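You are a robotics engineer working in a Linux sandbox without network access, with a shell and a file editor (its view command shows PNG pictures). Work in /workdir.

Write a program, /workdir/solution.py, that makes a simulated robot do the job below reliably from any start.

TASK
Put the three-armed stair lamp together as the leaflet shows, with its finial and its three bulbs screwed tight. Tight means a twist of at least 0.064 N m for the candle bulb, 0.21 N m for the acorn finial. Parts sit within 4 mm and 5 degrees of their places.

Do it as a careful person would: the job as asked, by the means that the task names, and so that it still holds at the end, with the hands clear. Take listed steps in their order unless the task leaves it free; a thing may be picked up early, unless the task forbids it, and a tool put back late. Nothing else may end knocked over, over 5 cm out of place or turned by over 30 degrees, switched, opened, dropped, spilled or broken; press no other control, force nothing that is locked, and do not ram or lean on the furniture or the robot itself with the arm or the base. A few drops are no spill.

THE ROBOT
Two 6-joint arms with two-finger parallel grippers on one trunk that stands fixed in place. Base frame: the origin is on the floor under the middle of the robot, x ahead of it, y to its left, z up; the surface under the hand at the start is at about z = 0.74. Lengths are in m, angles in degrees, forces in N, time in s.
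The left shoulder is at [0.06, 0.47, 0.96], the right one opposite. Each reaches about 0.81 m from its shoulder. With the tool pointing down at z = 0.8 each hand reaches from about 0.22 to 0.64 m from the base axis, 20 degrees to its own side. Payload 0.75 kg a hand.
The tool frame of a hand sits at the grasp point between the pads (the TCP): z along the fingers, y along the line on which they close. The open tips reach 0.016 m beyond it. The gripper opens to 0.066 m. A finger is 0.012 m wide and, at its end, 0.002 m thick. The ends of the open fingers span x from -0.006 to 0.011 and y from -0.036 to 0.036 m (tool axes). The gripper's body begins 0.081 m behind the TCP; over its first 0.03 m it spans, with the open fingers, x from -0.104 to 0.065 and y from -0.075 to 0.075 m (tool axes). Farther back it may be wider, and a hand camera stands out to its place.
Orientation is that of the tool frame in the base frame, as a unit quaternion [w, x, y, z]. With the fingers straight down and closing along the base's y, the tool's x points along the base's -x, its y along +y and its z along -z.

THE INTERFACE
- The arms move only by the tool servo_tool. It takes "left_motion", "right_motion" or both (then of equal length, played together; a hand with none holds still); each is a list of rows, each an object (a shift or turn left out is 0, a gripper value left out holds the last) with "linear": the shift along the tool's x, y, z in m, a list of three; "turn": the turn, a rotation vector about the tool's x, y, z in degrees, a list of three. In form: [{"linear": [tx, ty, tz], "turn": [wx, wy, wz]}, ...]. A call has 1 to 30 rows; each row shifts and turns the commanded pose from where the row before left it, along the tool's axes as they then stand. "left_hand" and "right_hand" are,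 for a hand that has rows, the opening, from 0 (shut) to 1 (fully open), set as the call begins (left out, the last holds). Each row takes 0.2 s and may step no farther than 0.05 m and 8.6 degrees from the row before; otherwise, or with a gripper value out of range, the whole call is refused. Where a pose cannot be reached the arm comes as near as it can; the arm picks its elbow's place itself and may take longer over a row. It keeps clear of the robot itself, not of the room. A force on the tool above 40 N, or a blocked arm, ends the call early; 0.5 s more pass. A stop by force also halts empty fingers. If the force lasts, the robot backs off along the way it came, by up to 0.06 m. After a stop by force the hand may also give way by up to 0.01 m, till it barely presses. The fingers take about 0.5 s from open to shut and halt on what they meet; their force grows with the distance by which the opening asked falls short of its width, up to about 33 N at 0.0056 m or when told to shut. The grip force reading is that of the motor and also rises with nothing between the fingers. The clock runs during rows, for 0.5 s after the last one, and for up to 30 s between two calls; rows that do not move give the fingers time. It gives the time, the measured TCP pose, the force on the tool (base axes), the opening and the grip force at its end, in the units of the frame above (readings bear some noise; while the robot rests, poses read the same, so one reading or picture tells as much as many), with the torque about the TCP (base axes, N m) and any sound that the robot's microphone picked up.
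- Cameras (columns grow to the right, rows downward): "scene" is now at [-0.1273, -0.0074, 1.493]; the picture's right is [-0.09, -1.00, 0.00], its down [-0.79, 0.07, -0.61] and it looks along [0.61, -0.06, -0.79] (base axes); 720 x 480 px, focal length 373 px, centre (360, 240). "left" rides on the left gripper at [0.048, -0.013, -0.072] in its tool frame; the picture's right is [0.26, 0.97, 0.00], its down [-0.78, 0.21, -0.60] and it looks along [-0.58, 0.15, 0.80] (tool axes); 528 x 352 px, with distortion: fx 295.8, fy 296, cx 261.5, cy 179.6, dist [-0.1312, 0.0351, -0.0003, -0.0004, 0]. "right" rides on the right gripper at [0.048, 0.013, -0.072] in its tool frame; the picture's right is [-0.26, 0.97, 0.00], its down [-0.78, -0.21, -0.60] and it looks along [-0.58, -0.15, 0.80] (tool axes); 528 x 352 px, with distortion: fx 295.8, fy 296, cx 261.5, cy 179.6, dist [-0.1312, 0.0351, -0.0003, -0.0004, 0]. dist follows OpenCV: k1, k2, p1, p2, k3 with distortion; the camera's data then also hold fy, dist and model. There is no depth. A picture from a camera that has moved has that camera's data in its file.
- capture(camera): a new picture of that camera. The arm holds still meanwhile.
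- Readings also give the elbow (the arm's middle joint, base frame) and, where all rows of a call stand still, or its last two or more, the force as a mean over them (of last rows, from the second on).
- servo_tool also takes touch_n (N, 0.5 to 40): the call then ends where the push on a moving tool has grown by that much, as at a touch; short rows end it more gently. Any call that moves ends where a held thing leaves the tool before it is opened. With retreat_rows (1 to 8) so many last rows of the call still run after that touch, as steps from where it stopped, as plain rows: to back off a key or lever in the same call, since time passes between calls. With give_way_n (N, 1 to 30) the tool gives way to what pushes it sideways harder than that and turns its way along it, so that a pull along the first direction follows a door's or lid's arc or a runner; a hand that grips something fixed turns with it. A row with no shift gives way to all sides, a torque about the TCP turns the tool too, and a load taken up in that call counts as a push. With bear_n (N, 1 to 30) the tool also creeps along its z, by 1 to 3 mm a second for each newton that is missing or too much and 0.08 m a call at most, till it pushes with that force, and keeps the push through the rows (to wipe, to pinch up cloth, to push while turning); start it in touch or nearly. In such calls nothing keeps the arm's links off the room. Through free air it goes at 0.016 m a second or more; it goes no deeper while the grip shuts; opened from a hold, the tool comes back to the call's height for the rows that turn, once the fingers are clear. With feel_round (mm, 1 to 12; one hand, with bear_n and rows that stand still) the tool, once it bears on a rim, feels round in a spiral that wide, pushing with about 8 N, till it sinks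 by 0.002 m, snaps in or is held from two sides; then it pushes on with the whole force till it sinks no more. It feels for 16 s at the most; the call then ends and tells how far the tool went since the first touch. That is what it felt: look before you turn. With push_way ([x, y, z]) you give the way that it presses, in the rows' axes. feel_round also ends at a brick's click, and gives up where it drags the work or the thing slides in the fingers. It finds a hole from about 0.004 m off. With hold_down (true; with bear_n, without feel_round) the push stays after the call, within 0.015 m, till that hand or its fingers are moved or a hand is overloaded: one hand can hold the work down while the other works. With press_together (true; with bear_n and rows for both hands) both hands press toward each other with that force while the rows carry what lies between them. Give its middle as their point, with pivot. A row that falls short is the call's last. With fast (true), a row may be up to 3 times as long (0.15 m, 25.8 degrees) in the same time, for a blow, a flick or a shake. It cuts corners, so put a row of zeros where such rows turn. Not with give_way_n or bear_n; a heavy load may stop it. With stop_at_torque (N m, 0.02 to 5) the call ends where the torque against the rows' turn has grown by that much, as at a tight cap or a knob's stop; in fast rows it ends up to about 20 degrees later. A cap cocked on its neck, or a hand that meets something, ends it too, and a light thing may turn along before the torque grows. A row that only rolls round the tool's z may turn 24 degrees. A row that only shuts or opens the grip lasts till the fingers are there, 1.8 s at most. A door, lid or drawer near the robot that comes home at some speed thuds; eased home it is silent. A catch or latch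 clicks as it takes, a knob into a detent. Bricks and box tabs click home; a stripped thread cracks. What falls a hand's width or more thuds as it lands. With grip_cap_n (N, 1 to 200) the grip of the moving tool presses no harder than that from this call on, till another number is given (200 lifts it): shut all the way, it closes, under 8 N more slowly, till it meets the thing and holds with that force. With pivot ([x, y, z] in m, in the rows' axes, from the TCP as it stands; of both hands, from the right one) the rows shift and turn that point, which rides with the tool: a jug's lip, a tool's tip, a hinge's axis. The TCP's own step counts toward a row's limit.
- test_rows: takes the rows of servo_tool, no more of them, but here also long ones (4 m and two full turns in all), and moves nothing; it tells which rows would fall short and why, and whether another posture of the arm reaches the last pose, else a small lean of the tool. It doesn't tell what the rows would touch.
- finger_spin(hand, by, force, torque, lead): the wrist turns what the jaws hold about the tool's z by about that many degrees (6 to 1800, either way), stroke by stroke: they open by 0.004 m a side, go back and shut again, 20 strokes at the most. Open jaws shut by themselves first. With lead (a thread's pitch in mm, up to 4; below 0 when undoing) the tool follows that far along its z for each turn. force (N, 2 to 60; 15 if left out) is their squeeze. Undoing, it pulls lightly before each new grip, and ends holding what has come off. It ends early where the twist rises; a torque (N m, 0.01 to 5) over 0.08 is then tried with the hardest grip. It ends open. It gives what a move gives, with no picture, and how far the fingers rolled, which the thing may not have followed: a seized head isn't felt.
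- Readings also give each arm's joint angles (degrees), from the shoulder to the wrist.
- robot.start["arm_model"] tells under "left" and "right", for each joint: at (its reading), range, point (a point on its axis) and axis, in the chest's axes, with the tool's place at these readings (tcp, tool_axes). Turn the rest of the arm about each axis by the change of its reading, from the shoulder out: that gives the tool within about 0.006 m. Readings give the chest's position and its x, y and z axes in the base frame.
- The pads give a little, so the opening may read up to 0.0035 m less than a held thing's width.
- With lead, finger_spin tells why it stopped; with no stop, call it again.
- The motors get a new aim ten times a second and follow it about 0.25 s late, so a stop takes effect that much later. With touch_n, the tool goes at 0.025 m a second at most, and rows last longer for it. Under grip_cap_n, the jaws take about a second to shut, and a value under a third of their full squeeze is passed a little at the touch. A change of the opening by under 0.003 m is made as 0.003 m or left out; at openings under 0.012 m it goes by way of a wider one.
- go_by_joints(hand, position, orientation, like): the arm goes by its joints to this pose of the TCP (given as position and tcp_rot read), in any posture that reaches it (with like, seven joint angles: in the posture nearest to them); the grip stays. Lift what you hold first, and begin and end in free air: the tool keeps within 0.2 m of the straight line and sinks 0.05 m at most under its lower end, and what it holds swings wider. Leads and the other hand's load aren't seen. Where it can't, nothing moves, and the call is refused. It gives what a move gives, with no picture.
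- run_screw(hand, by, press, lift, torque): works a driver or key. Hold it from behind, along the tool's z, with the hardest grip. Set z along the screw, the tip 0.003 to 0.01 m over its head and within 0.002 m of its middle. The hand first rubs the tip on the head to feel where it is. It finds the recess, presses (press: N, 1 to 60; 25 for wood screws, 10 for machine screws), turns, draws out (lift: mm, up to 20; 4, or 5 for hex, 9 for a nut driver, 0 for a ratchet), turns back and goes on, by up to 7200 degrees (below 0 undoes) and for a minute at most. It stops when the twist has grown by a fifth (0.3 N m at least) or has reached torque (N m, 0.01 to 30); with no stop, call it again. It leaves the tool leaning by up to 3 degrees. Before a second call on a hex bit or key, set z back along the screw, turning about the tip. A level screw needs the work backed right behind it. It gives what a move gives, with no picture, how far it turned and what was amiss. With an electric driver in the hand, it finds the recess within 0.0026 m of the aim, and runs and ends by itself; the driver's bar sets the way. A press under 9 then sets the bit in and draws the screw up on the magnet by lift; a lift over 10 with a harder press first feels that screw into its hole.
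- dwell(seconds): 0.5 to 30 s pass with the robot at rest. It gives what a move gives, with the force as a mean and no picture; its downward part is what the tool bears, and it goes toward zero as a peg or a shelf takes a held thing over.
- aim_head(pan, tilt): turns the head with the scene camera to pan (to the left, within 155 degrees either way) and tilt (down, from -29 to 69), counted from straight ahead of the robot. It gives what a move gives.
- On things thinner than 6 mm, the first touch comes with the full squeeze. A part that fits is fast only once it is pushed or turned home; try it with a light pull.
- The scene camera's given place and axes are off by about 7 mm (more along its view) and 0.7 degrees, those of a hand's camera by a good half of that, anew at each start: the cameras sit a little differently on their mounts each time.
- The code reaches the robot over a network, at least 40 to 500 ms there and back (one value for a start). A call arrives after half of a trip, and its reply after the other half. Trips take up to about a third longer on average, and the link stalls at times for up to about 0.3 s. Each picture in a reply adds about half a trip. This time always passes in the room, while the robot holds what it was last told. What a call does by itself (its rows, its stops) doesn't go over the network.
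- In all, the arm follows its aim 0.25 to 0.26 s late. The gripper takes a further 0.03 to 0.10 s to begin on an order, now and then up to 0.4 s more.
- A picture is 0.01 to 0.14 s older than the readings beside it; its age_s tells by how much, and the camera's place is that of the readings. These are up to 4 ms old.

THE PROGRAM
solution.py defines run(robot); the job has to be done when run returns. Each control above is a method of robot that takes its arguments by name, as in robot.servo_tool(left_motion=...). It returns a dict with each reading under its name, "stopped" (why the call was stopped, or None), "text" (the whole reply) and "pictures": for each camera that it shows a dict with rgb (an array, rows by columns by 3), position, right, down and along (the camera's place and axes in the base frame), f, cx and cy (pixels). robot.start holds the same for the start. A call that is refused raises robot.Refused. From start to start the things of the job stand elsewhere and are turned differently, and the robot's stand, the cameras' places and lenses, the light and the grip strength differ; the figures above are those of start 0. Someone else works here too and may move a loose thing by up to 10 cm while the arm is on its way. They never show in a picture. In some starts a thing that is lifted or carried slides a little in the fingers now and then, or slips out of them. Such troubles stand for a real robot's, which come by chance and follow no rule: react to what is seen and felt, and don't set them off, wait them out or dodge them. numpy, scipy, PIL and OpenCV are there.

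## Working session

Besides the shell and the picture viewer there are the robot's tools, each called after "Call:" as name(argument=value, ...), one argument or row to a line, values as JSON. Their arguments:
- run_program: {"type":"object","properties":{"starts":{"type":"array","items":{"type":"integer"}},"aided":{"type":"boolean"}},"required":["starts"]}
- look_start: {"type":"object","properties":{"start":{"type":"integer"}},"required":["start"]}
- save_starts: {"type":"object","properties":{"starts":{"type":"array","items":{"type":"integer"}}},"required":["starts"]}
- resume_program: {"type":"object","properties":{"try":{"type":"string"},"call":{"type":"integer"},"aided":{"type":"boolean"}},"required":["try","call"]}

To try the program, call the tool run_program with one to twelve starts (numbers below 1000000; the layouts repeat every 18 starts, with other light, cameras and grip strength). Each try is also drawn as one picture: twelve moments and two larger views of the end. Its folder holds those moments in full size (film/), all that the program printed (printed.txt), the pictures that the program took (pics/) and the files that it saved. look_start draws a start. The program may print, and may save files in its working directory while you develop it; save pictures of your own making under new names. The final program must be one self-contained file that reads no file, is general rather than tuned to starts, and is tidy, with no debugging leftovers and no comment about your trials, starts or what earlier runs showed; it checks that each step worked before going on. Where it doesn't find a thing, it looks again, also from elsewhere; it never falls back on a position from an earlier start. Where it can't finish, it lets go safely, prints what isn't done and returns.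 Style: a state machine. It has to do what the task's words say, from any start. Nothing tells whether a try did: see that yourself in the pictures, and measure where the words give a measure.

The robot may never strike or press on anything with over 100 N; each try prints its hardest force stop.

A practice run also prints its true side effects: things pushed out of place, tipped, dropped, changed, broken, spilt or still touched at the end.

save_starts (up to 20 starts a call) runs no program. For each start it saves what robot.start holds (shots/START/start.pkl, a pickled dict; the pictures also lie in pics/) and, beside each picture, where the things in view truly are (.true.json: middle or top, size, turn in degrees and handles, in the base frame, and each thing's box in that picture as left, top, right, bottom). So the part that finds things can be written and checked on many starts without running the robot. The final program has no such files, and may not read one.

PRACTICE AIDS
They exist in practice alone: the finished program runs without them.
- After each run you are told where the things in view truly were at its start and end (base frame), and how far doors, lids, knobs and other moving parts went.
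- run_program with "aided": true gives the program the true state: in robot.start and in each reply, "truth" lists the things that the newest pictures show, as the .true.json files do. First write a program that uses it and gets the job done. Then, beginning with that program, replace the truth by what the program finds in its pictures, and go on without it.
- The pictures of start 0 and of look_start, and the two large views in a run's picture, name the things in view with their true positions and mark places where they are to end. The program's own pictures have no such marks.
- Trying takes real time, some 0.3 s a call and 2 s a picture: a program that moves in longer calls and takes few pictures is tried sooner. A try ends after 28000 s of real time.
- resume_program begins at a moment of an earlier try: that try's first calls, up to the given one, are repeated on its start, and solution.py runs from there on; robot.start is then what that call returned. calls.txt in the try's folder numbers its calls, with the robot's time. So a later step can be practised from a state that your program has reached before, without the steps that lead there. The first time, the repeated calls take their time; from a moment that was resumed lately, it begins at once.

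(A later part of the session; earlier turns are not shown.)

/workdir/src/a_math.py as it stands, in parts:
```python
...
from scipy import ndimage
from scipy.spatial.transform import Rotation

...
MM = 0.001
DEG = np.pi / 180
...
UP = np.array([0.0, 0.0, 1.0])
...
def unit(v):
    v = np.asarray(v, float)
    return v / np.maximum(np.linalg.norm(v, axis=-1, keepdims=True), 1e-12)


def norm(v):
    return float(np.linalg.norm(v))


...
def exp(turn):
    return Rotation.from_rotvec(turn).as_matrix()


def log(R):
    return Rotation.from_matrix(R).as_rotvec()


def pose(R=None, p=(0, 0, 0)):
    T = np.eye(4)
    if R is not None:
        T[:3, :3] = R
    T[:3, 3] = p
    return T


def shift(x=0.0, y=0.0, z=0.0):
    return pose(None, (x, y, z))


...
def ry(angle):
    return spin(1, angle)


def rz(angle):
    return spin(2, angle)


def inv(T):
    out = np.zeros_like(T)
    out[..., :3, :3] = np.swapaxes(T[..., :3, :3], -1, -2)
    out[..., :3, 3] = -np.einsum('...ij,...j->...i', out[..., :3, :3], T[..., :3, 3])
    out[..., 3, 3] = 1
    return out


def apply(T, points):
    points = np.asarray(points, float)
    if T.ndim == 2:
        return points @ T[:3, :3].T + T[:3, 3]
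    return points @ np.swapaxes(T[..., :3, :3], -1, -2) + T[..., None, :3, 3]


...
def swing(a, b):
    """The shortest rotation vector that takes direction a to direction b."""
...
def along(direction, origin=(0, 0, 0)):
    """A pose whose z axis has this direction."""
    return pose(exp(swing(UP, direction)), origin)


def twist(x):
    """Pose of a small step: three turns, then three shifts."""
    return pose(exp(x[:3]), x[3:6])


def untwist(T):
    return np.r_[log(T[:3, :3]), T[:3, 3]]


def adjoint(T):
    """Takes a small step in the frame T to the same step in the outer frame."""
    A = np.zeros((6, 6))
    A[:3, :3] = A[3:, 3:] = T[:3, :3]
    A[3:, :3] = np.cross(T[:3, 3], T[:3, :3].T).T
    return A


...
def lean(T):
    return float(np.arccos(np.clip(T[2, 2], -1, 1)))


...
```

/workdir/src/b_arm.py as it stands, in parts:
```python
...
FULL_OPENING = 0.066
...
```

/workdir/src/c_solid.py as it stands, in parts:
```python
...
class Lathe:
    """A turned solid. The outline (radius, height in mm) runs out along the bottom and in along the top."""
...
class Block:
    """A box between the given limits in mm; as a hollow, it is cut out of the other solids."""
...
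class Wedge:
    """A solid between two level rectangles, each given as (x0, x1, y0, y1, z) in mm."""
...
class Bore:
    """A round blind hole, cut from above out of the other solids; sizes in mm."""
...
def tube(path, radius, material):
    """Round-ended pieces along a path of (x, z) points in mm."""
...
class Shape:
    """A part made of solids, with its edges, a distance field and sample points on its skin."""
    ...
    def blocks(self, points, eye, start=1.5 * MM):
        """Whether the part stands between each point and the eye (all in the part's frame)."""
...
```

```bash
cd /workdir && cat > src/d_parts.py <<'E'


# ---------------------------------------------------------------- the parts (sizes in mm)

HUB_TOP, ROD_TOP, ARM_SPAN, SOCKET_TOP = 87.3, 188.0, 108.85, 117.2
SLOTS = [rz(k * 2 * np.pi / 3) for k in range(3)]
BULB_HOLES = [shift(x * MM) for x in (-57.7, 0, 57.7)]
ARM_POCKETS = [shift(x * MM, -49.8 * MM) for x in (-80, 0, 80)]


def foot_solids():
    solids = [Lathe([(0, 0), (70, 0), (70, 7.1), (56, 15.4), (21.9, 25.6), (14.8, 38.4), (14.3, 47.8), (12.4, 54.2),
                     (29.1, 54.9), (37.9, 61.1), (37.9, HUB_TOP), (0, HUB_TOP)], BRASS, sides=64)]
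    for T in SLOTS:
        for top, beyond in ((HUB_TOP, 37.9), (HUB_TOP + 30, 58)):
            solids += [Block((12.7, 28.7), (-8, 8), (64, top), BRASS, T, hollow=True),
                       Block((26.7, beyond), (-4.8, 4.8), (75.4, top), BRASS, T, hollow=True)]
    return solids + [Lathe([(0, 85), (3.8, 85), (3.8, 186.5), (2.8, ROD_TOP), (0, ROD_TOP)], STEEL)]


def arm_solids():
    """The origin is the middle of the socket's top; the square block lies toward -x."""
    bend = [(-82.3, -35.4), (-60.5, -35.4), (-42, -58.6), (-16.3, -59.8), (-1.1, -51.7), (0, -39.5)]
    return [Block((-96, -80.3), (-7.8, 7.8), (-50.7, -29.9), BRASS), *tube(bend, 4.1, BRASS),
            Lathe([(0, -39.5), (5, -39.5), (10.6, -31.5), (26.8, -30), (26.8, -21.3), (25, -21.3), (25, -29),
                   (0, -29)], BRASS),
            Lathe([(0, -30), (10.6, -30), (10.6, 0), (6.3, 0), (6.3, -15), (0, -15)], WHITE)]


def cover_solids():
    return [Lathe([(4.3, 0), (39, 0), (39, 4.5), (30, 7.1), (12.4, 15), (12.7, 24.3), (10.9, 28), (4.3, 28)], BRASS,
                  sides=64)]


def column_solids():
    return [Lathe([(4.3, 0), (13.9, 0), (13.9, 3.4), (9.5, 10.4), (12.6, 34), (8.5, 50.6), (13, 55.7), (13.8, 60),
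                   (4.3, 60)], BROWN)]


def finial_solids():
    return [Lathe([(0, 14), (4.3, 14), (4.3, 0), (9.7, 0), (9.7, 3.8), (6.6, 5.8), (13.3, 10.1), (14.4, 17.5),
                   (12.9, 26.1), (8, 33.7), (0, 38)], BRASS)]


def bulb_solids():
    return [Lathe([(0, 0), (3.5, 0), (5.4, 1.6), (5.4, 14.6), (0, 14.6)], STEEL),
            Lathe([(0, 13.6), (7.9, 13.6), (12.3, 23.3), (13.5, 35.7), (12.9, 43.7), (8.8, 60.4), (2, 71.6), (0, 74)],
                  WHITE)]


def shade_solids():
    outside = [(22.8, 0), (23.3, 10), (27.5, 22.4), (29, 34.2), (28.6, 53.2), (27.2, 64.9), (29.5, 80)]
    return [Lathe(outside + [(r - 2.7, z) for r, z in outside[::-1]], WHITE)]


def bulb_holder_solids():
    return [Block((-100, 100), (-22, 22), (0, 20), WOOD)] + [Bore(6.4, 5, 20, WOOD, T) for T in BULB_HOLES]


def arm_holder_solids():
    solids = [Block((-118, 118), (-69, 69), (0, 6.7), WOOD)]
    for T in ARM_POCKETS:
        solids += [Block((-15.1, 15.1), (-15.1, 15.1), (5.7, 34.1), WOOD, T),
                   Block((-9, 9), (-9, 9), (12, 34.1), WOOD, T, hollow=True),
                   Block((-9, 9), (-9, 9), (12, 43), WOOD, T, hollow=True),
                   Block((-6.1, 6.1), (52.9, 65.1), (5.7, 11.4), WOOD, T)]
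    return solids


def leaflet_solids():
    """The origin is the middle of the lower front edge; the sheet leans toward +x."""
    return [Wedge((0, 193, -210, 210, 0), (149, 193, -210, 210, 262), WHITE)]


def finger_solids():
    half = FULL_OPENING / MM / 2
    return [Wedge((-21.1, 19.8, half + 4.9, half + 24.6, -40), (-1.7, 8.2, half - 0.26, half + 1.32, 16), BLACK),
            Wedge((-21.1, 19.8, -half - 24.6, -half - 4.9, -40), (-1.7, 8.2, -half - 1.32, -half + 0.26, 16), BLACK)]


def lying(shape, mass_centre):
    """The poses in which a shape rests on the table, its centre of mass over the origin."""
    hull = ConvexHull(shape.point)
    planes = hull.equations
    height = -(planes[:, :3] @ mass_centre + planes[:, 3])
    near = planes[:, :3] @ planes[:, :3].T > np.cos(14 * DEG)
    poses = []
    for k in np.argsort(height):
        up = -planes[k, :3]
        if height[k] <= height[near[k]].min() and all(T[2, :3] @ up < np.cos(14 * DEG) for T in poses):
            poses.append(shift(z=height[k]) @ pose(exp(swing(up, UP))) @ shift(*-mass_centre))
    return poses


def tipped(shape, angle):
    """The pose on the table of a shape that is tipped about its y axis, its middle over the origin."""
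    T = ry(angle * DEG) @ shift(*-shape.centre)
    return shift(z=-apply(T, shape.point)[:, 2].min()) @ T


class Kind:
    """A sort of thing: its shape, the ways in which it rests, and where the fingers may take it.

    Each hold is (height of the TCP on the axis, width there, least and greatest tilt of the hand from the axis).
    """

    def __init__(self, name, solids, count, grid=1.0, tips=(0,), holds=(), squeeze=200, is_round=True):
        self.name, self.count, self.is_round, self.squeeze = name, count, is_round, squeeze
        self.shape = Shape(solids, grid * MM)
        self.material = np.bincount(self.shape.material).argmax()
        self.rests = [tipped(self.shape, angle) for angle in tips]
        self.holds = holds


def catalogue():
    kinds = [
        Kind('leaflet', leaflet_solids(), 1, grid=6, is_round=False),
        Kind('arm holder', arm_holder_solids(), 1, grid=2, is_round=False),
        Kind('bulb holder', bulb_holder_solids(), 1, grid=2, is_round=False),
        Kind('foot', foot_solids(), 1, grid=1.5, holds=[(150, 7.6, 0, 75), (120, 7.6, 30, 75)], is_round=False),
        Kind('shade', shade_solids(), 3, tips=(0, 86), holds=[(72, 58, 0, 45), (45, 58, 30, 60)], squeeze=16),
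        Kind('arm', arm_solids(), 3, holds=[(-3, 21.2, 0, 30), (-6, 21.2, 30, 75)], is_round=False),
        Kind('cover', cover_solids(), 1, holds=[(32, 25, 0, 15), (29, 25, 15, 45)]),
        Kind('bulb', bulb_solids(), 3, tips=(86,), holds=[(44, 27, 0, 15), (41, 27, 15, 60)], squeeze=16),
        Kind('column', column_solids(), 1, tips=(0, 90), holds=[(56, 27.4, 0, 30), (36, 25, 0, 75)]),
        Kind('finial', finial_solids(), 1, tips=(90, 0), holds=[(25, 28.6, 0, 15), (22, 28.6, 15, 60)])]
    kinds = {kind.name: kind for kind in kinds}
    kinds['arm'].rests += lying(kinds['arm'].shape, np.array([-35, 0, -35]) * MM)
    return kinds
E
sed -i 's/^from scipy.spatial.transform import Rotation/from scipy.spatial import ConvexHull\nfrom scipy.spatial.transform import Rotation/' src/a_math.py
python3 - <<'E'
import time,json
for f in('a_math','b_arm','c_solid','d_parts'): exec(open(f'/workdir/src/{f}.py').read())
t=time.time(); K=catalogue(); print(time.time()-t)
np.set_printoptions(precision=3,suppress=True)
for k in K.values(): print(k.name,len(k.shape.point),len(k.shape.skin),[(round(lean(T)/DEG),T[2,:3],round(apply(T,k.shape.centre)[2],4)) for T in k.rests])
for i in range(18):
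    t=json.load(open(f'/workdir/shots/{i}/pics/000_scene.true.json'))
    t=t['things'] if isinstance(t,dict) else t
    print(i,[(x['centre'][2],x['tilt'],x['foot_top_z']) for x in t if x['name']=='lamp arm' and (x['tilt']>0 or x['centre'][2]>.772)])
E
```

```text
2.637672185897827
leaflet 5472 144 [(0, array([0., 0., 1.]), np.float64(0.131))]
arm holder 2220 324 [(0, array([0., 0., 1.]), np.float64(0.0171))]
bulb holder 986 146 [(0, array([0., 0., 1.]), np.float64(0.01))]
foot 13056 1232 [(0, array([0., 0., 1.]), np.float64(0.094))]
shade 5186 1156 [(0, array([0., 0., 1.]), np.float64(0.04)), (86, array([-0.998,  0.   ,  0.07 ]), np.float64(0.0293))]
arm 6985 837 [(0, array([0., 0., 1.]), np.float64(0.0319)), (55, array([0.041, 0.822, 0.568]), np.float64(0.0195)), (55, array([ 0.041, -0.822,  0.568]), np.float64(0.0195)), (90, array([ 0.2 , -0.98,  0.  ]), np.float64(0.0199)), (90, array([ 0.2 ,  0.98, -0.  ]), np.float64(0.0199)), (127, array([ 0.215,  0.766, -0.605]), np.float64(0.0203)), (127, array([ 0.215, -0.766, -0.605]), np.float64(0.0203)), (161, array([ 0.33 ,  0.   , -0.944]), np.float64(0.0222)), (180, array([ 0.,  0., -1.]), np.float64(0.0319)), (125, array([ 0.596,  0.557, -0.578]), np.float64(0.0418)), (125, array([ 0.596, -0.557, -0.578]), np.float64(0.0418)), (55, array([0.596, 0.557, 0.578]), np.float64(0.0515)), (55, array([ 0.596, -0.557,  0.578]), np.float64(0.0515)), (90, array([1., 0., 0.]), np.float64(0.0614))]
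cover 3428 584 [(0, array([0., 0., 1.]), np.float64(0.014))]
bulb 3669 365 [(86, array([-0.998,  0.   ,  0.07 ]), np.float64(0.0135))]
column 3135 392 [(0, array([0., 0., 1.]), np.float64(0.03)), (90, array([-1.,  0.,  0.]), np.float64(0.0139))]
finial 2647 289 [(90, array([-1.,  0.,  0.]), np.float64(0.0144)), (0, array([0., 0., 1.]), np.float64(0.0189))]
0 [(0.785, 3, [0.749, 0.822])]
1 []
2 [(0.779, 0, [0.746, 0.813])]
3 [(0.785, 3, [0.749, 0.822]), (0.785, 3, [0.749, 0.822])]
4 [(0.779, 0, [0.746, 0.813])]
5 []
6 [(0.759, 57, [0.716, 0.803]), (0.785, 3, [0.749, 0.822])]
7 []
8 [(0.763, 67, [0.725, 0.801]), (0.785, 3, [0.749, 0.822]), (0.785, 3, [0.749, 0.822])]
9 [(0.785, 3, [0.749, 0.822]), (0.785, 3, [0.749, 0.822])]
10 [(0.779, 0, [0.746, 0.813])]
11 [(0.763, 47, [0.716, 0.81]), (0.785, 3, [0.749, 0.822]), (0.785, 3, [0.749, 0.822])]
12 [(0.785, 3, [0.749, 0.822])]
13 [(0.779, 0, [0.746, 0.813]), (0.779, 1, [0.746, 0.813])]
14 [(0.785, 3, [0.749, 0.822]), (0.765, 64, [0.717, 0.813])]
15 [(0.785, 3, [0.749, 0.822]), (0.759, 90, [0.722, 0.796])]
16 [(0.779, 0, [0.746, 0.813])]
17 [(0.785, 3, [0.749, 0.822])]
```

```bash
cd /workdir && python3 - <<'E'
s=open('src/d_parts.py').read()
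a=s.index('def lying(shape'); s=s[:a]+'''def resting(shape, up):
    """The pose on the table in which this direction of the shape points up, its middle over the origin."""
    T = pose(exp(swing(up, UP))) @ shift(*-shape.centre)
    return shift(z=-apply(T, shape.point)[:, 2].min()) @ T


class Kind:
    """A sort of thing: its shape, the ways in which it rests, and where the fingers may take it.

    Each hold is (height of the TCP on the axis, width there, least and greatest tilt of the hand from the axis).
    """

    def __init__(self, name, solids, count, grid=1.0, ups=(UP,), holds=(), squeeze=200, is_round=True):
        self.name, self.count, self.is_round, self.holds, self.squeeze = name, count, is_round, holds, squeeze
        self.shape = Shape(solids, grid * MM)
        self.material = np.bincount(self.shape.material).argmax()
        self.rests = [resting(self.shape, up) for up in ups]


def catalogue():
    side, nearly_side = (-1, 0, 0), (-1, 0, 0.07)
    fallen = [(x, sign * y, z) for x, y, z in ((0.04, 0.82, 0.57), (0.2, 0.98, 0), (0.21, 0.77, -0.6))
              for sign in (1, -1)]
    kinds = [
        Kind('leaflet', leaflet_solids(), 1, grid=6, is_round=False),
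        Kind('arm holder', arm_holder_solids(), 1, grid=2, is_round=False),
        Kind('bulb holder', bulb_holder_solids(), 1, grid=2, is_round=False),
        Kind('foot', foot_solids(), 1, grid=1.5, holds=[(150, 7.6, 0, 75), (120, 7.6, 30, 75)], is_round=False),
        Kind('shade', shade_solids(), 3, ups=(UP, nearly_side), holds=[(72, 58, 0, 45), (45, 58, 30, 60)], squeeze=16),
        Kind('arm', arm_solids(), 3, ups=(UP, *fallen), holds=[(-3, 21.2, 0, 30), (-6, 21.2, 30, 75)], is_round=False),
        Kind('cover', cover_solids(), 1, holds=[(32, 25, 0, 15), (29, 25, 15, 45)]),
        Kind('bulb', bulb_solids(), 3, ups=(nearly_side,), holds=[(44, 27, 0, 15), (41, 27, 15, 60)], squeeze=16),
        Kind('column', column_solids(), 1, ups=(UP, side), holds=[(56, 27.4, 0, 30), (36, 25, 0, 75)]),
        Kind('finial', finial_solids(), 1, ups=(side, UP), holds=[(25, 28.6, 0, 15), (22, 28.6, 15, 60)])]
    return {kind.name: kind for kind in kinds}
'''
open('src/d_parts.py','w').write(s)
E
cat > src/e_view.py <<'E'


# ---------------------------------------------------------------- pictures

# Colours against that of the table: material, share, then mean and spread of log(r/g), log(b/g) and log(g).
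PALETTE = [(GREEN, 3.0, (0, 0, -0.1), (0.04, 0.06, 0.4)),
           (BRASS, 1.0, (0.42, -0.85, -0.3), (0.15, 0.35, 0.6)),
           (BRASS, 0.1, (0.15, -0.3, 0.4), (0.08, 0.2, 0.15)),
           (WOOD, 0.5, (0.42, -0.35, -0.2), (0.08, 0.12, 0.4)),
           (WHITE, 1.0, (0.12, 0.1, 0.25), (0.05, 0.08, 0.3)),
           (BROWN, 0.3, (0.75, -0.3, -1.7), (0.2, 0.3, 0.4)),
           (BLACK, 1.0, (0.1, 0.15, -1.3), (0.07, 0.1, 0.45))]


def table_colour(rgb):
    """Median colour of the green table top, or None where too little of it shows."""
    v = cv2.blur(rgb, (5, 5))[::4, ::4].reshape(-1, 3) + 1.0
    a, b = np.log(v[:, 0] / v[:, 1]), np.log(v[:, 2] / v[:, 1])
    green = (v[:, 1] > 60) & (v[:, 1] < 235) & (a < 0.01) & (a > -0.4) & (b < 0.05) & (b > -0.4) & (a + b < -0.14)
    return np.median(v[green], 0) if green.mean() > 0.02 else None


def material_shares(colour):
    """For each pixel and material, how well the colour speaks for it, from 0 to 1."""
    r, g, b = cv2.split(colour + np.float32(0.03))
    features = np.log(r / g), np.log(b / g), np.log(g)
    share = np.zeros(g.shape + (7,), np.float32)
    for material, weight, mean, spread in PALETTE:
        miss = sum(((f - m) / s) ** 2 for f, m, s in zip(features, mean, spread))
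        share[..., material] += weight / float(np.prod(spread)) * np.exp(-0.5 * miss)
    share /= share.sum(2, keepdims=True) + 1e-3
    share[..., STEEL] = 1 - share[..., GREEN] - 0.5 * share[..., BRASS]
    share[..., [BRASS, WOOD]] += 0.4 * share[..., [WOOD, BRASS]]
    return share


class View:
    """One picture with its camera: lens, pose T in the base frame, and what each pixel is made of."""

    def __init__(self, picture, T, table):
        self.rgb = np.ascontiguousarray(picture['rgb'])
        self.height, self.width = self.rgb.shape[:2]
        self.focal = np.array([picture['f'], picture.get('fy', picture['f'])])
        self.middle = np.array([picture['cx'], picture['cy']]) - 0.5
        self.dist = np.array(picture.get('dist', np.zeros(5)), float)
        self.T = T
        colour = cv2.GaussianBlur(self.rgb.astype(np.float32), (0, 0), 0.7) / np.float32(table)
        r, g, b = cv2.split(colour)
        self.signal = cv2.merge([(r + g + b) / 3, 2.0 * (r - g), 1.2 * (g - b)])
        self.share = material_shares(colour)
        self.robot_depth = np.full((self.height, self.width), 9, np.float32)

    def project(self, points):
        """Pixels of points given in the camera's frame."""
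        xy = points[..., :2] / np.maximum(points[..., 2:], 0.005)
        k1, k2, p1, p2, _ = self.dist
        x, y = xy[..., 0], xy[..., 1]
        r2 = np.minimum(x * x + y * y, 2.5)
        bend = 1 + r2 * (k1 + k2 * r2)
        return self.middle + self.focal * np.stack([x * bend + 2 * p1 * x * y + p2 * (r2 + 2 * x * x),
                                                    y * bend + 2 * p2 * x * y + p1 * (r2 + 2 * y * y)], -1)

    def pixels(self, points):
        return self.project(apply(inv(self.T), points))

    def rays(self, pixels):
        """Directions in the base frame through these pixels."""
        seen = (np.asarray(pixels, float) - self.middle) / self.focal
        xy = seen
        for _ in range(6):
            r2 = np.sum(xy * xy, -1, keepdims=True)
            xy = seen / (1 + r2 * (self.dist[0] + self.dist[1] * r2))
        return unit(np.concatenate([xy, np.ones_like(xy[..., :1])], -1) @ self.T[:3, :3].T)

    def on_level(self, pixels, z):
        """Where the rays through these pixels meet the level plane at height z."""
        rays = self.rays(pixels)
        return self.T[:3, 3] + rays * ((z - self.T[2, 3]) / np.minimum(rays[..., 2:], -1e-3))

    def hide_behind(self, points, grow=0.0):
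        """Notes a convex piece of the robot, given by its corners in the base frame."""
        points = apply(inv(self.T), points)
        points = points[points[:, 2] > 0.004]
        if len(points) < 3:
            return
        outline = cv2.convexHull(np.clip(np.rint(self.project(points)), -9999, 9999).astype(np.int32))
        covered = np.zeros((self.height, self.width), np.uint8)
        cv2.fillConvexPoly(covered, outline, 1)
        cv2.polylines(covered, [outline], True, 1, 1 + 2 * int(grow))
        np.minimum(self.robot_depth, np.float32(points[:, 2].min()), out=self.robot_depth, where=covered > 0)

    def cells(self, pixels):
        return (np.clip(np.rint(pixels[..., 1]), 0, self.height - 1).astype(int),
                np.clip(np.rint(pixels[..., 0]), 0, self.width - 1).astype(int))

    def clear(self, pixels, depth=8.0, margin=2):
        """Whether points at these pixels and depths lie in the picture and not behind the robot."""
        inside = np.all((pixels >= margin) & (pixels < (self.width - margin, self.height - margin)), -1)
        return inside & (self.robot_depth[self.cells(pixels)] > depth)

    def share_at(self, pixels, material):
        return self.share[(*self.cells(pixels), material)]


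# ---------------------------------------------------------------- fitting shapes to pictures

class Contour:
    """The edges of a shape that a view should show, and where the picture has them."""

    def __init__(self, view, shape, T, others=(), spacing=3.0):
        self.view, self.shape = view, shape
        local = inv(view.T) @ T
        eye = inv(local)[:3, 3]
        a = np.sum(shape.face_a * (eye - shape.point), 1)
        b = np.sum(shape.face_b * (eye - shape.point), 1)
        rim = (a * b < 0) & shape.convex
        index = np.flatnonzero(rim | (shape.sharp & (a > 0) & (b > 0)))
        points = apply(local, shape.point[index])
        pixels = view.project(points)
        keep = view.clear(pixels, points[:, 2], 3) & (points[:, 2] > 0.02)
        index, pixels = index[keep], pixels[keep]
        outward = unit(shape.face_a[index] + shape.face_b[index])
        lifted = shape.point[index] + 0.3 * MM * outward
        keep = ~shape.blocks(lifted, eye)
        for other, place in others:
            into = inv(place) @ T
            keep[keep] = ~other.blocks(apply(into, lifted[keep]), apply(into, eye), 2.5 * MM)
        cells = (pixels[keep] // spacing).astype(int) @ [1, 1000]
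        chosen = np.flatnonzero(keep)[np.unique(cells, return_index=True)[1]]
        self.index = index[chosen]
        self.point, self.rim, self.material = shape.point[self.index], rim[self.index], shape.material[self.index]
        self.depth = apply(local, self.point)[:, 2]
        pixels = pixels[chosen]
        run = unit(view.project(apply(local, self.point + 0.1 * MM * shape.tangent[self.index])) - pixels)
        out = view.project(apply(local, self.point + 0.1 * MM * outward[chosen])) - pixels
        self.normal = run[:, ::-1] * [1, -1]
        self.normal *= np.where(np.sum(self.normal * out, 1) < 0, -1, 1)[:, None]
        self.found = pixels
        self.weight = np.zeros(len(pixels))

    def __len__(self):
        return len(self.point)

    def search(self, T, reach):
        """Looks across each edge, up to reach pixels either way, for the likeliest change of colour."""
        view = self.view
        pixels = view.pixels(apply(T, self.point))
        offsets = np.arange(-int(np.ceil(reach)) - 2, int(np.ceil(reach)) + 3)
        line = pixels[:, None] + offsets[:, None] * self.normal[:, None]
        signal = cv2.remap(view.signal, line.astype(np.float32), None, cv2.INTER_LINEAR, None, cv2.BORDER_REPLICATE)
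        change = np.linalg.norm(signal[:, 2:] - signal[:, :-2], axis=2)
        before, here, after = change[:, :-2], change[:, 1:-1], change[:, 2:]
        peak = (here >= before) & (here > after)
        at = offsets[2:-2] + 0.5 * (after - before) / np.maximum(2 * here - before - after, 1e-6) * peak
        contrast = here / (0.25 + signal[:, 2:-2, 0])
        own = view.share_at(line, self.material[:, None])
        inner, outer = np.maximum(own[:, :-4], own[:, 1:-3]), own[:, 4:]
        likely = np.where(self.rim[:, None], (0.15 + 0.85 * inner) * (1 - 0.5 * outer),
                          0.1 + 0.5 * np.minimum(inner, outer))
        quality = peak * likely * contrast ** 2 / (contrast ** 2 + 0.1 ** 2)
        quality *= view.clear(line[:, 2:-2], self.depth[:, None])
        best = np.argmax(quality * np.exp(-0.5 * (at / (0.7 * reach)) ** 2), 1)
        rows = np.arange(len(self))
        self.found = pixels + (at[rows, best] * peak[rows, best])[:, None] * self.normal
        self.weight = quality[rows, best]

    def misses(self, T):
        return np.sum((self.view.pixels(apply(T, self.point)) - self.found) * self.normal, 1)

    def flow(self, T):
        """How each edge's pixel moves as the shape takes a small step in its own frame: (n, 2, 6)."""
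        here = self.view.pixels(apply(T, self.point))
        by_shift = np.stack([self.view.pixels(apply(T, self.point + 1e-5 * e)) - here for e in np.eye(3)], 2) / 1e-5
        return np.concatenate([np.cross(self.point[:, None], by_shift), by_shift], 2)

    def slopes(self, T):
        return np.einsum('ni,nik->nk', self.normal, self.flow(T))

    def doubt(self, T, spread):
        """How many pixels the edges may be off, for a pose of this covariance."""
        slopes = self.slopes(T)
        return float(np.sqrt(np.percentile(np.sum(slopes @ spread * slopes, 1), 85)))

    def support(self, T):
        """Share of the expected edges that the picture bears out, from 0 to 1."""
        self.search(T, 2.5)
        met = np.minimum(self.weight / np.where(self.rim, 0.4, 0.3), 1) * np.exp(-0.5 * (self.misses(T) / 1.2) ** 2)
        worth = np.where(self.rim, 1.0, 0.4)
        return float(met @ worth / worth.sum())

    def outline_score(self, T, steps_tried, width):
        """For each small step of the pose: how much more of the shape's colour lies inside its rim than outside."""
        rim = np.flatnonzero(self.rim & (self.material != STEEL))
        rim = rim[::1 + len(rim) // 120]
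        pixels = self.view.pixels(apply(T, self.point[rim])) + np.einsum('nik,sk->sni', self.flow(T)[rim], steps_tried)
        inside, outside = (self.view.share_at(pixels + way * self.normal[rim], self.material[rim])
                           for way in (-width, width))
        return np.sum((inside * (1 - 0.7 * outside)) * self.view.clear(pixels, self.depth[rim]), 1) / max(len(rim), 1)


class Fit:
    """The pose near a guess at which a shape's edges best meet those of a picture.

    The guess has the covariance spread, in the shape's frame. The picture alone says: rows @ step = values.
    """

    LEAST_EDGES = 12

    def __init__(self, view, shape, guess, spread, others, is_round=False, begin=None):
        self.view, self.shape, self.guess, self.is_round = view, shape, guess, is_round
        self.step = np.zeros(6) if begin is None else begin
        self.support, self.edges, self.surprise = 0.0, 0, 0.0
        firmness = np.linalg.inv(spread + 1e-12 * np.eye(6))
        reach = None
        for _ in range(3):
            self.contour = Contour(view, shape, self.T, others)
            if len(self.contour) < self.LEAST_EDGES:
                return
            reach = reach or np.clip(2.5 * self.contour.doubt(self.T, spread), 3, 8)
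            before = view.pixels(apply(self.T, self.contour.point))
            for _ in range(3):
                self.contour.search(self.T, reach)
                for _ in range(2):
                    H, g = self.normal_equations(max(0.7, reach / 4))
                    self.step = self.step - np.linalg.solve(H + firmness, g + firmness @ self.step)
                reach = max(2.5, 0.7 * reach)
            if np.abs(view.pixels(apply(self.T, self.contour.point)) - before).max() < 1.5:
                break
        self.support, self.edges = self.contour.support(self.T), len(self.contour)
        self.surprise = float(self.step @ firmness @ self.step)
        H, g = self.normal_equations(0.7)
        strength, axes = np.linalg.eigh(H)
        useful = strength > 1.0
        self.rows = np.sqrt(strength[useful])[:, None] * axes.T[useful]
        self.values = self.rows @ self.step - axes.T[useful] @ g / np.sqrt(strength[useful])

    @property
    def T(self):
        return self.guess @ twist(self.step)

    def normal_equations(self, scale):
        misses, slopes = self.contour.misses(self.T), self.contour.slopes(self.T)
        if self.is_round:
            slopes[:, 2] = 0
        weight = self.contour.weight / (1 + (misses / scale) ** 2) / scale ** 2
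        return slopes.T @ (slopes * weight[:, None]), slopes.T @ (weight * misses)

    def noise(self, roughness):
        """Covariance of the values: pixel noise, and the part of the error that no number of edges takes away."""
        seen = apply(self.T, self.contour.point)
        middle = seen.mean(0)
        size = np.sqrt(2 * np.mean(np.sum((seen - middle) ** 2, 1)))
        distance = norm(middle - self.view.T[:3, 3])
        blur = roughness + 0.25 * distance / self.view.focal[0]
        frame = along(middle - self.view.T[:3, 3], middle)
        spread = self.rows @ adjoint(inv(self.T) @ frame) * (blur * np.array([1.5 / size, 1.5 / size, 0.7 / size,
                                                                              1, 1, distance / size]))
        return np.eye(len(self.rows)) + spread @ spread.T


def best_fit(view, shape, guess, spread, others, is_round, rng):
    """A Fit that, where the guess is vague, first tries many poses by colour."""
    contour = Contour(view, shape, guess, others)
    if len(contour) < Fit.LEAST_EDGES:
        return None
    doubt = contour.doubt(guess, spread)
    beginnings = [np.zeros(6)]
    if doubt > 2.5:
        root = np.linalg.cholesky(spread + 1e-12 * np.eye(6))
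        flow = contour.flow(guess)[::1 + len(contour) // 20]
        draws = 1.2 * rng.standard_normal((int(min(4000, 100 * doubt)), 6))
        score = contour.outline_score(guess, draws @ root.T, np.clip(doubt / 3, 2, 4)) - 0.004 * np.sum(draws ** 2, 1)
        for _ in range(3):
            best = draws[np.argmax(score)]
            score[np.linalg.norm(flow @ root @ (draws - best).T, axis=1).mean(0) < 5] = -1
            for size in (min(0.5, 4 / doubt), min(0.3, 2 / doubt)):
                near = np.vstack([best, best + size * rng.standard_normal((200, 6))])
                best = near[np.argmax(contour.outline_score(guess, near @ root.T, 2) - 0.004 * np.sum(near ** 2, 1))]
            beginnings.append(root @ best)
    fits = [Fit(view, shape, guess, spread, others, is_round, begin) for begin in beginnings]
    return max(fits, key=lambda fit: fit.support * min(1, fit.edges / len(contour) + 0.2) - 0.004 * fit.surprise)
E
cat > src/f_belief.py <<'E'


# ---------------------------------------------------------------- what is believed, and how firmly

class Belief:
    """A Kalman filter over the errors of arms, cameras and things. Each owner has six entries in it."""

    SIZE = 6 * 32

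    def __init__(self):
        self.owners = []
        self.P = np.zeros((self.SIZE, self.SIZE))

    def enrol(self, owner):
        self.owners.append(owner)
        return slice(6 * len(self.owners) - 6, 6 * len(self.owners))

    def surprise(self, H, values, noise):
        return float(values @ np.linalg.solve(H @ self.P @ H.T + noise, values))

    def update(self, H, values, noise):
        HP = H @ self.P
        gain = np.linalg.solve(HP @ H.T + noise, HP).T
        self.P -= gain @ HP
        self.P = (self.P + self.P.T) / 2
        for owner, step in zip(self.owners, (gain @ values).reshape(-1, 6)):
            owner.correct(step)

    def fade(self, slot, kept):
        self.P[slot] *= kept
        self.P[:, slot] *= kept


class Angles:
    """Errors of an arm's six joints."""

    def __init__(self, belief, degrees):
        self.belief, self.slot = belief, belief.enrol(self)
        self.value, self.variance = np.zeros(6), np.diag((np.array(degrees) * DEG) ** 2)
        belief.P[self.slot, self.slot] = self.variance

    def correct(self, step):
        self.value = self.value + step

    def fade(self, kept):
        self.value = self.value * kept
        self.belief.fade(self.slot, kept)
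        self.belief.P[self.slot, self.slot] += (1 - kept ** 2) * self.variance


class Body:
    """Something with an uncertain pose on a parent: a hand, another body, or None for the room."""

    def __init__(self, belief, local, parent=None):
        self.belief, self.slot = belief, belief.enrol(self)
        self.local, self.parent = local, parent

    @property
    def T(self):
        return self.local if self.parent is None else self.parent.T @ self.local

    def jacobian(self):
        """Its small step in the base frame, per entry of the belief."""
        J = np.zeros((6, Belief.SIZE)) if self.parent is None else self.parent.jacobian()
        J[:, self.slot] += adjoint(self.T)
        return J

    def against(self, other):
        """Its small step in its own frame as seen from another, per entry of the belief."""
        return adjoint(inv(self.T)) @ (self.jacobian() - (0 if other is None else other.jacobian()))

    def correct(self, step):
        self.local = self.local @ twist(step)

    def covariance(self, degrees, millimetres, frame):
        """The covariance, in its own frame, of turns and shifts of these sizes along a frame's axes."""
        root = adjoint(inv(self.T) @ frame) * np.r_[np.ones(3) * degrees * DEG, np.ones(3) * millimetres * MM]
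        return root @ root.T

    def loosen(self, degrees, millimetres, frame):
        self.belief.P[self.slot, self.slot] += self.covariance(degrees, millimetres, frame)

    def put(self, local, parent=None):
        """Sets the pose anew, as certain and unrelated to all else."""
        self.local, self.parent = local, parent
        self.belief.fade(self.slot, 0)

    def pass_to(self, parent):
        """Changes the parent; the pose and what is known about it stay."""
        J, P, T = self.against(parent), self.belief.P, self.T
        P[self.slot] = J @ P
        P[:, self.slot] = P @ J.T
        self.local, self.parent = T if parent is None else inv(parent.T) @ T, parent

    def pull(self, goal, degrees, millimetres, frame, other=None):
        """Takes in that it lies at the goal pose, this closely along a frame's axes, as seen from another."""
        error = np.r_[np.ones(3) * degrees * DEG, np.ones(3) * millimetres * MM]
        H = adjoint(inv(frame) @ self.T) @ self.against(other)
        self.belief.update(H, untwist(inv(frame) @ goal @ inv(self.T) @ frame), np.diag(error ** 2))


class Thing(Body):
    """A part of the lamp, a holder or the leaflet."""

    def __init__(self, belief, kind):
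        super().__init__(belief, np.eye(4))
        self.kind, self.shape = kind, kind.shape
        self.known = False
        self.misses = 0

    @property
    def middle(self):
        return apply(self.T, self.shape.centre)

    @property
    def level_frame(self):
        return shift(*self.middle)
E
```

```text
(no output)
```

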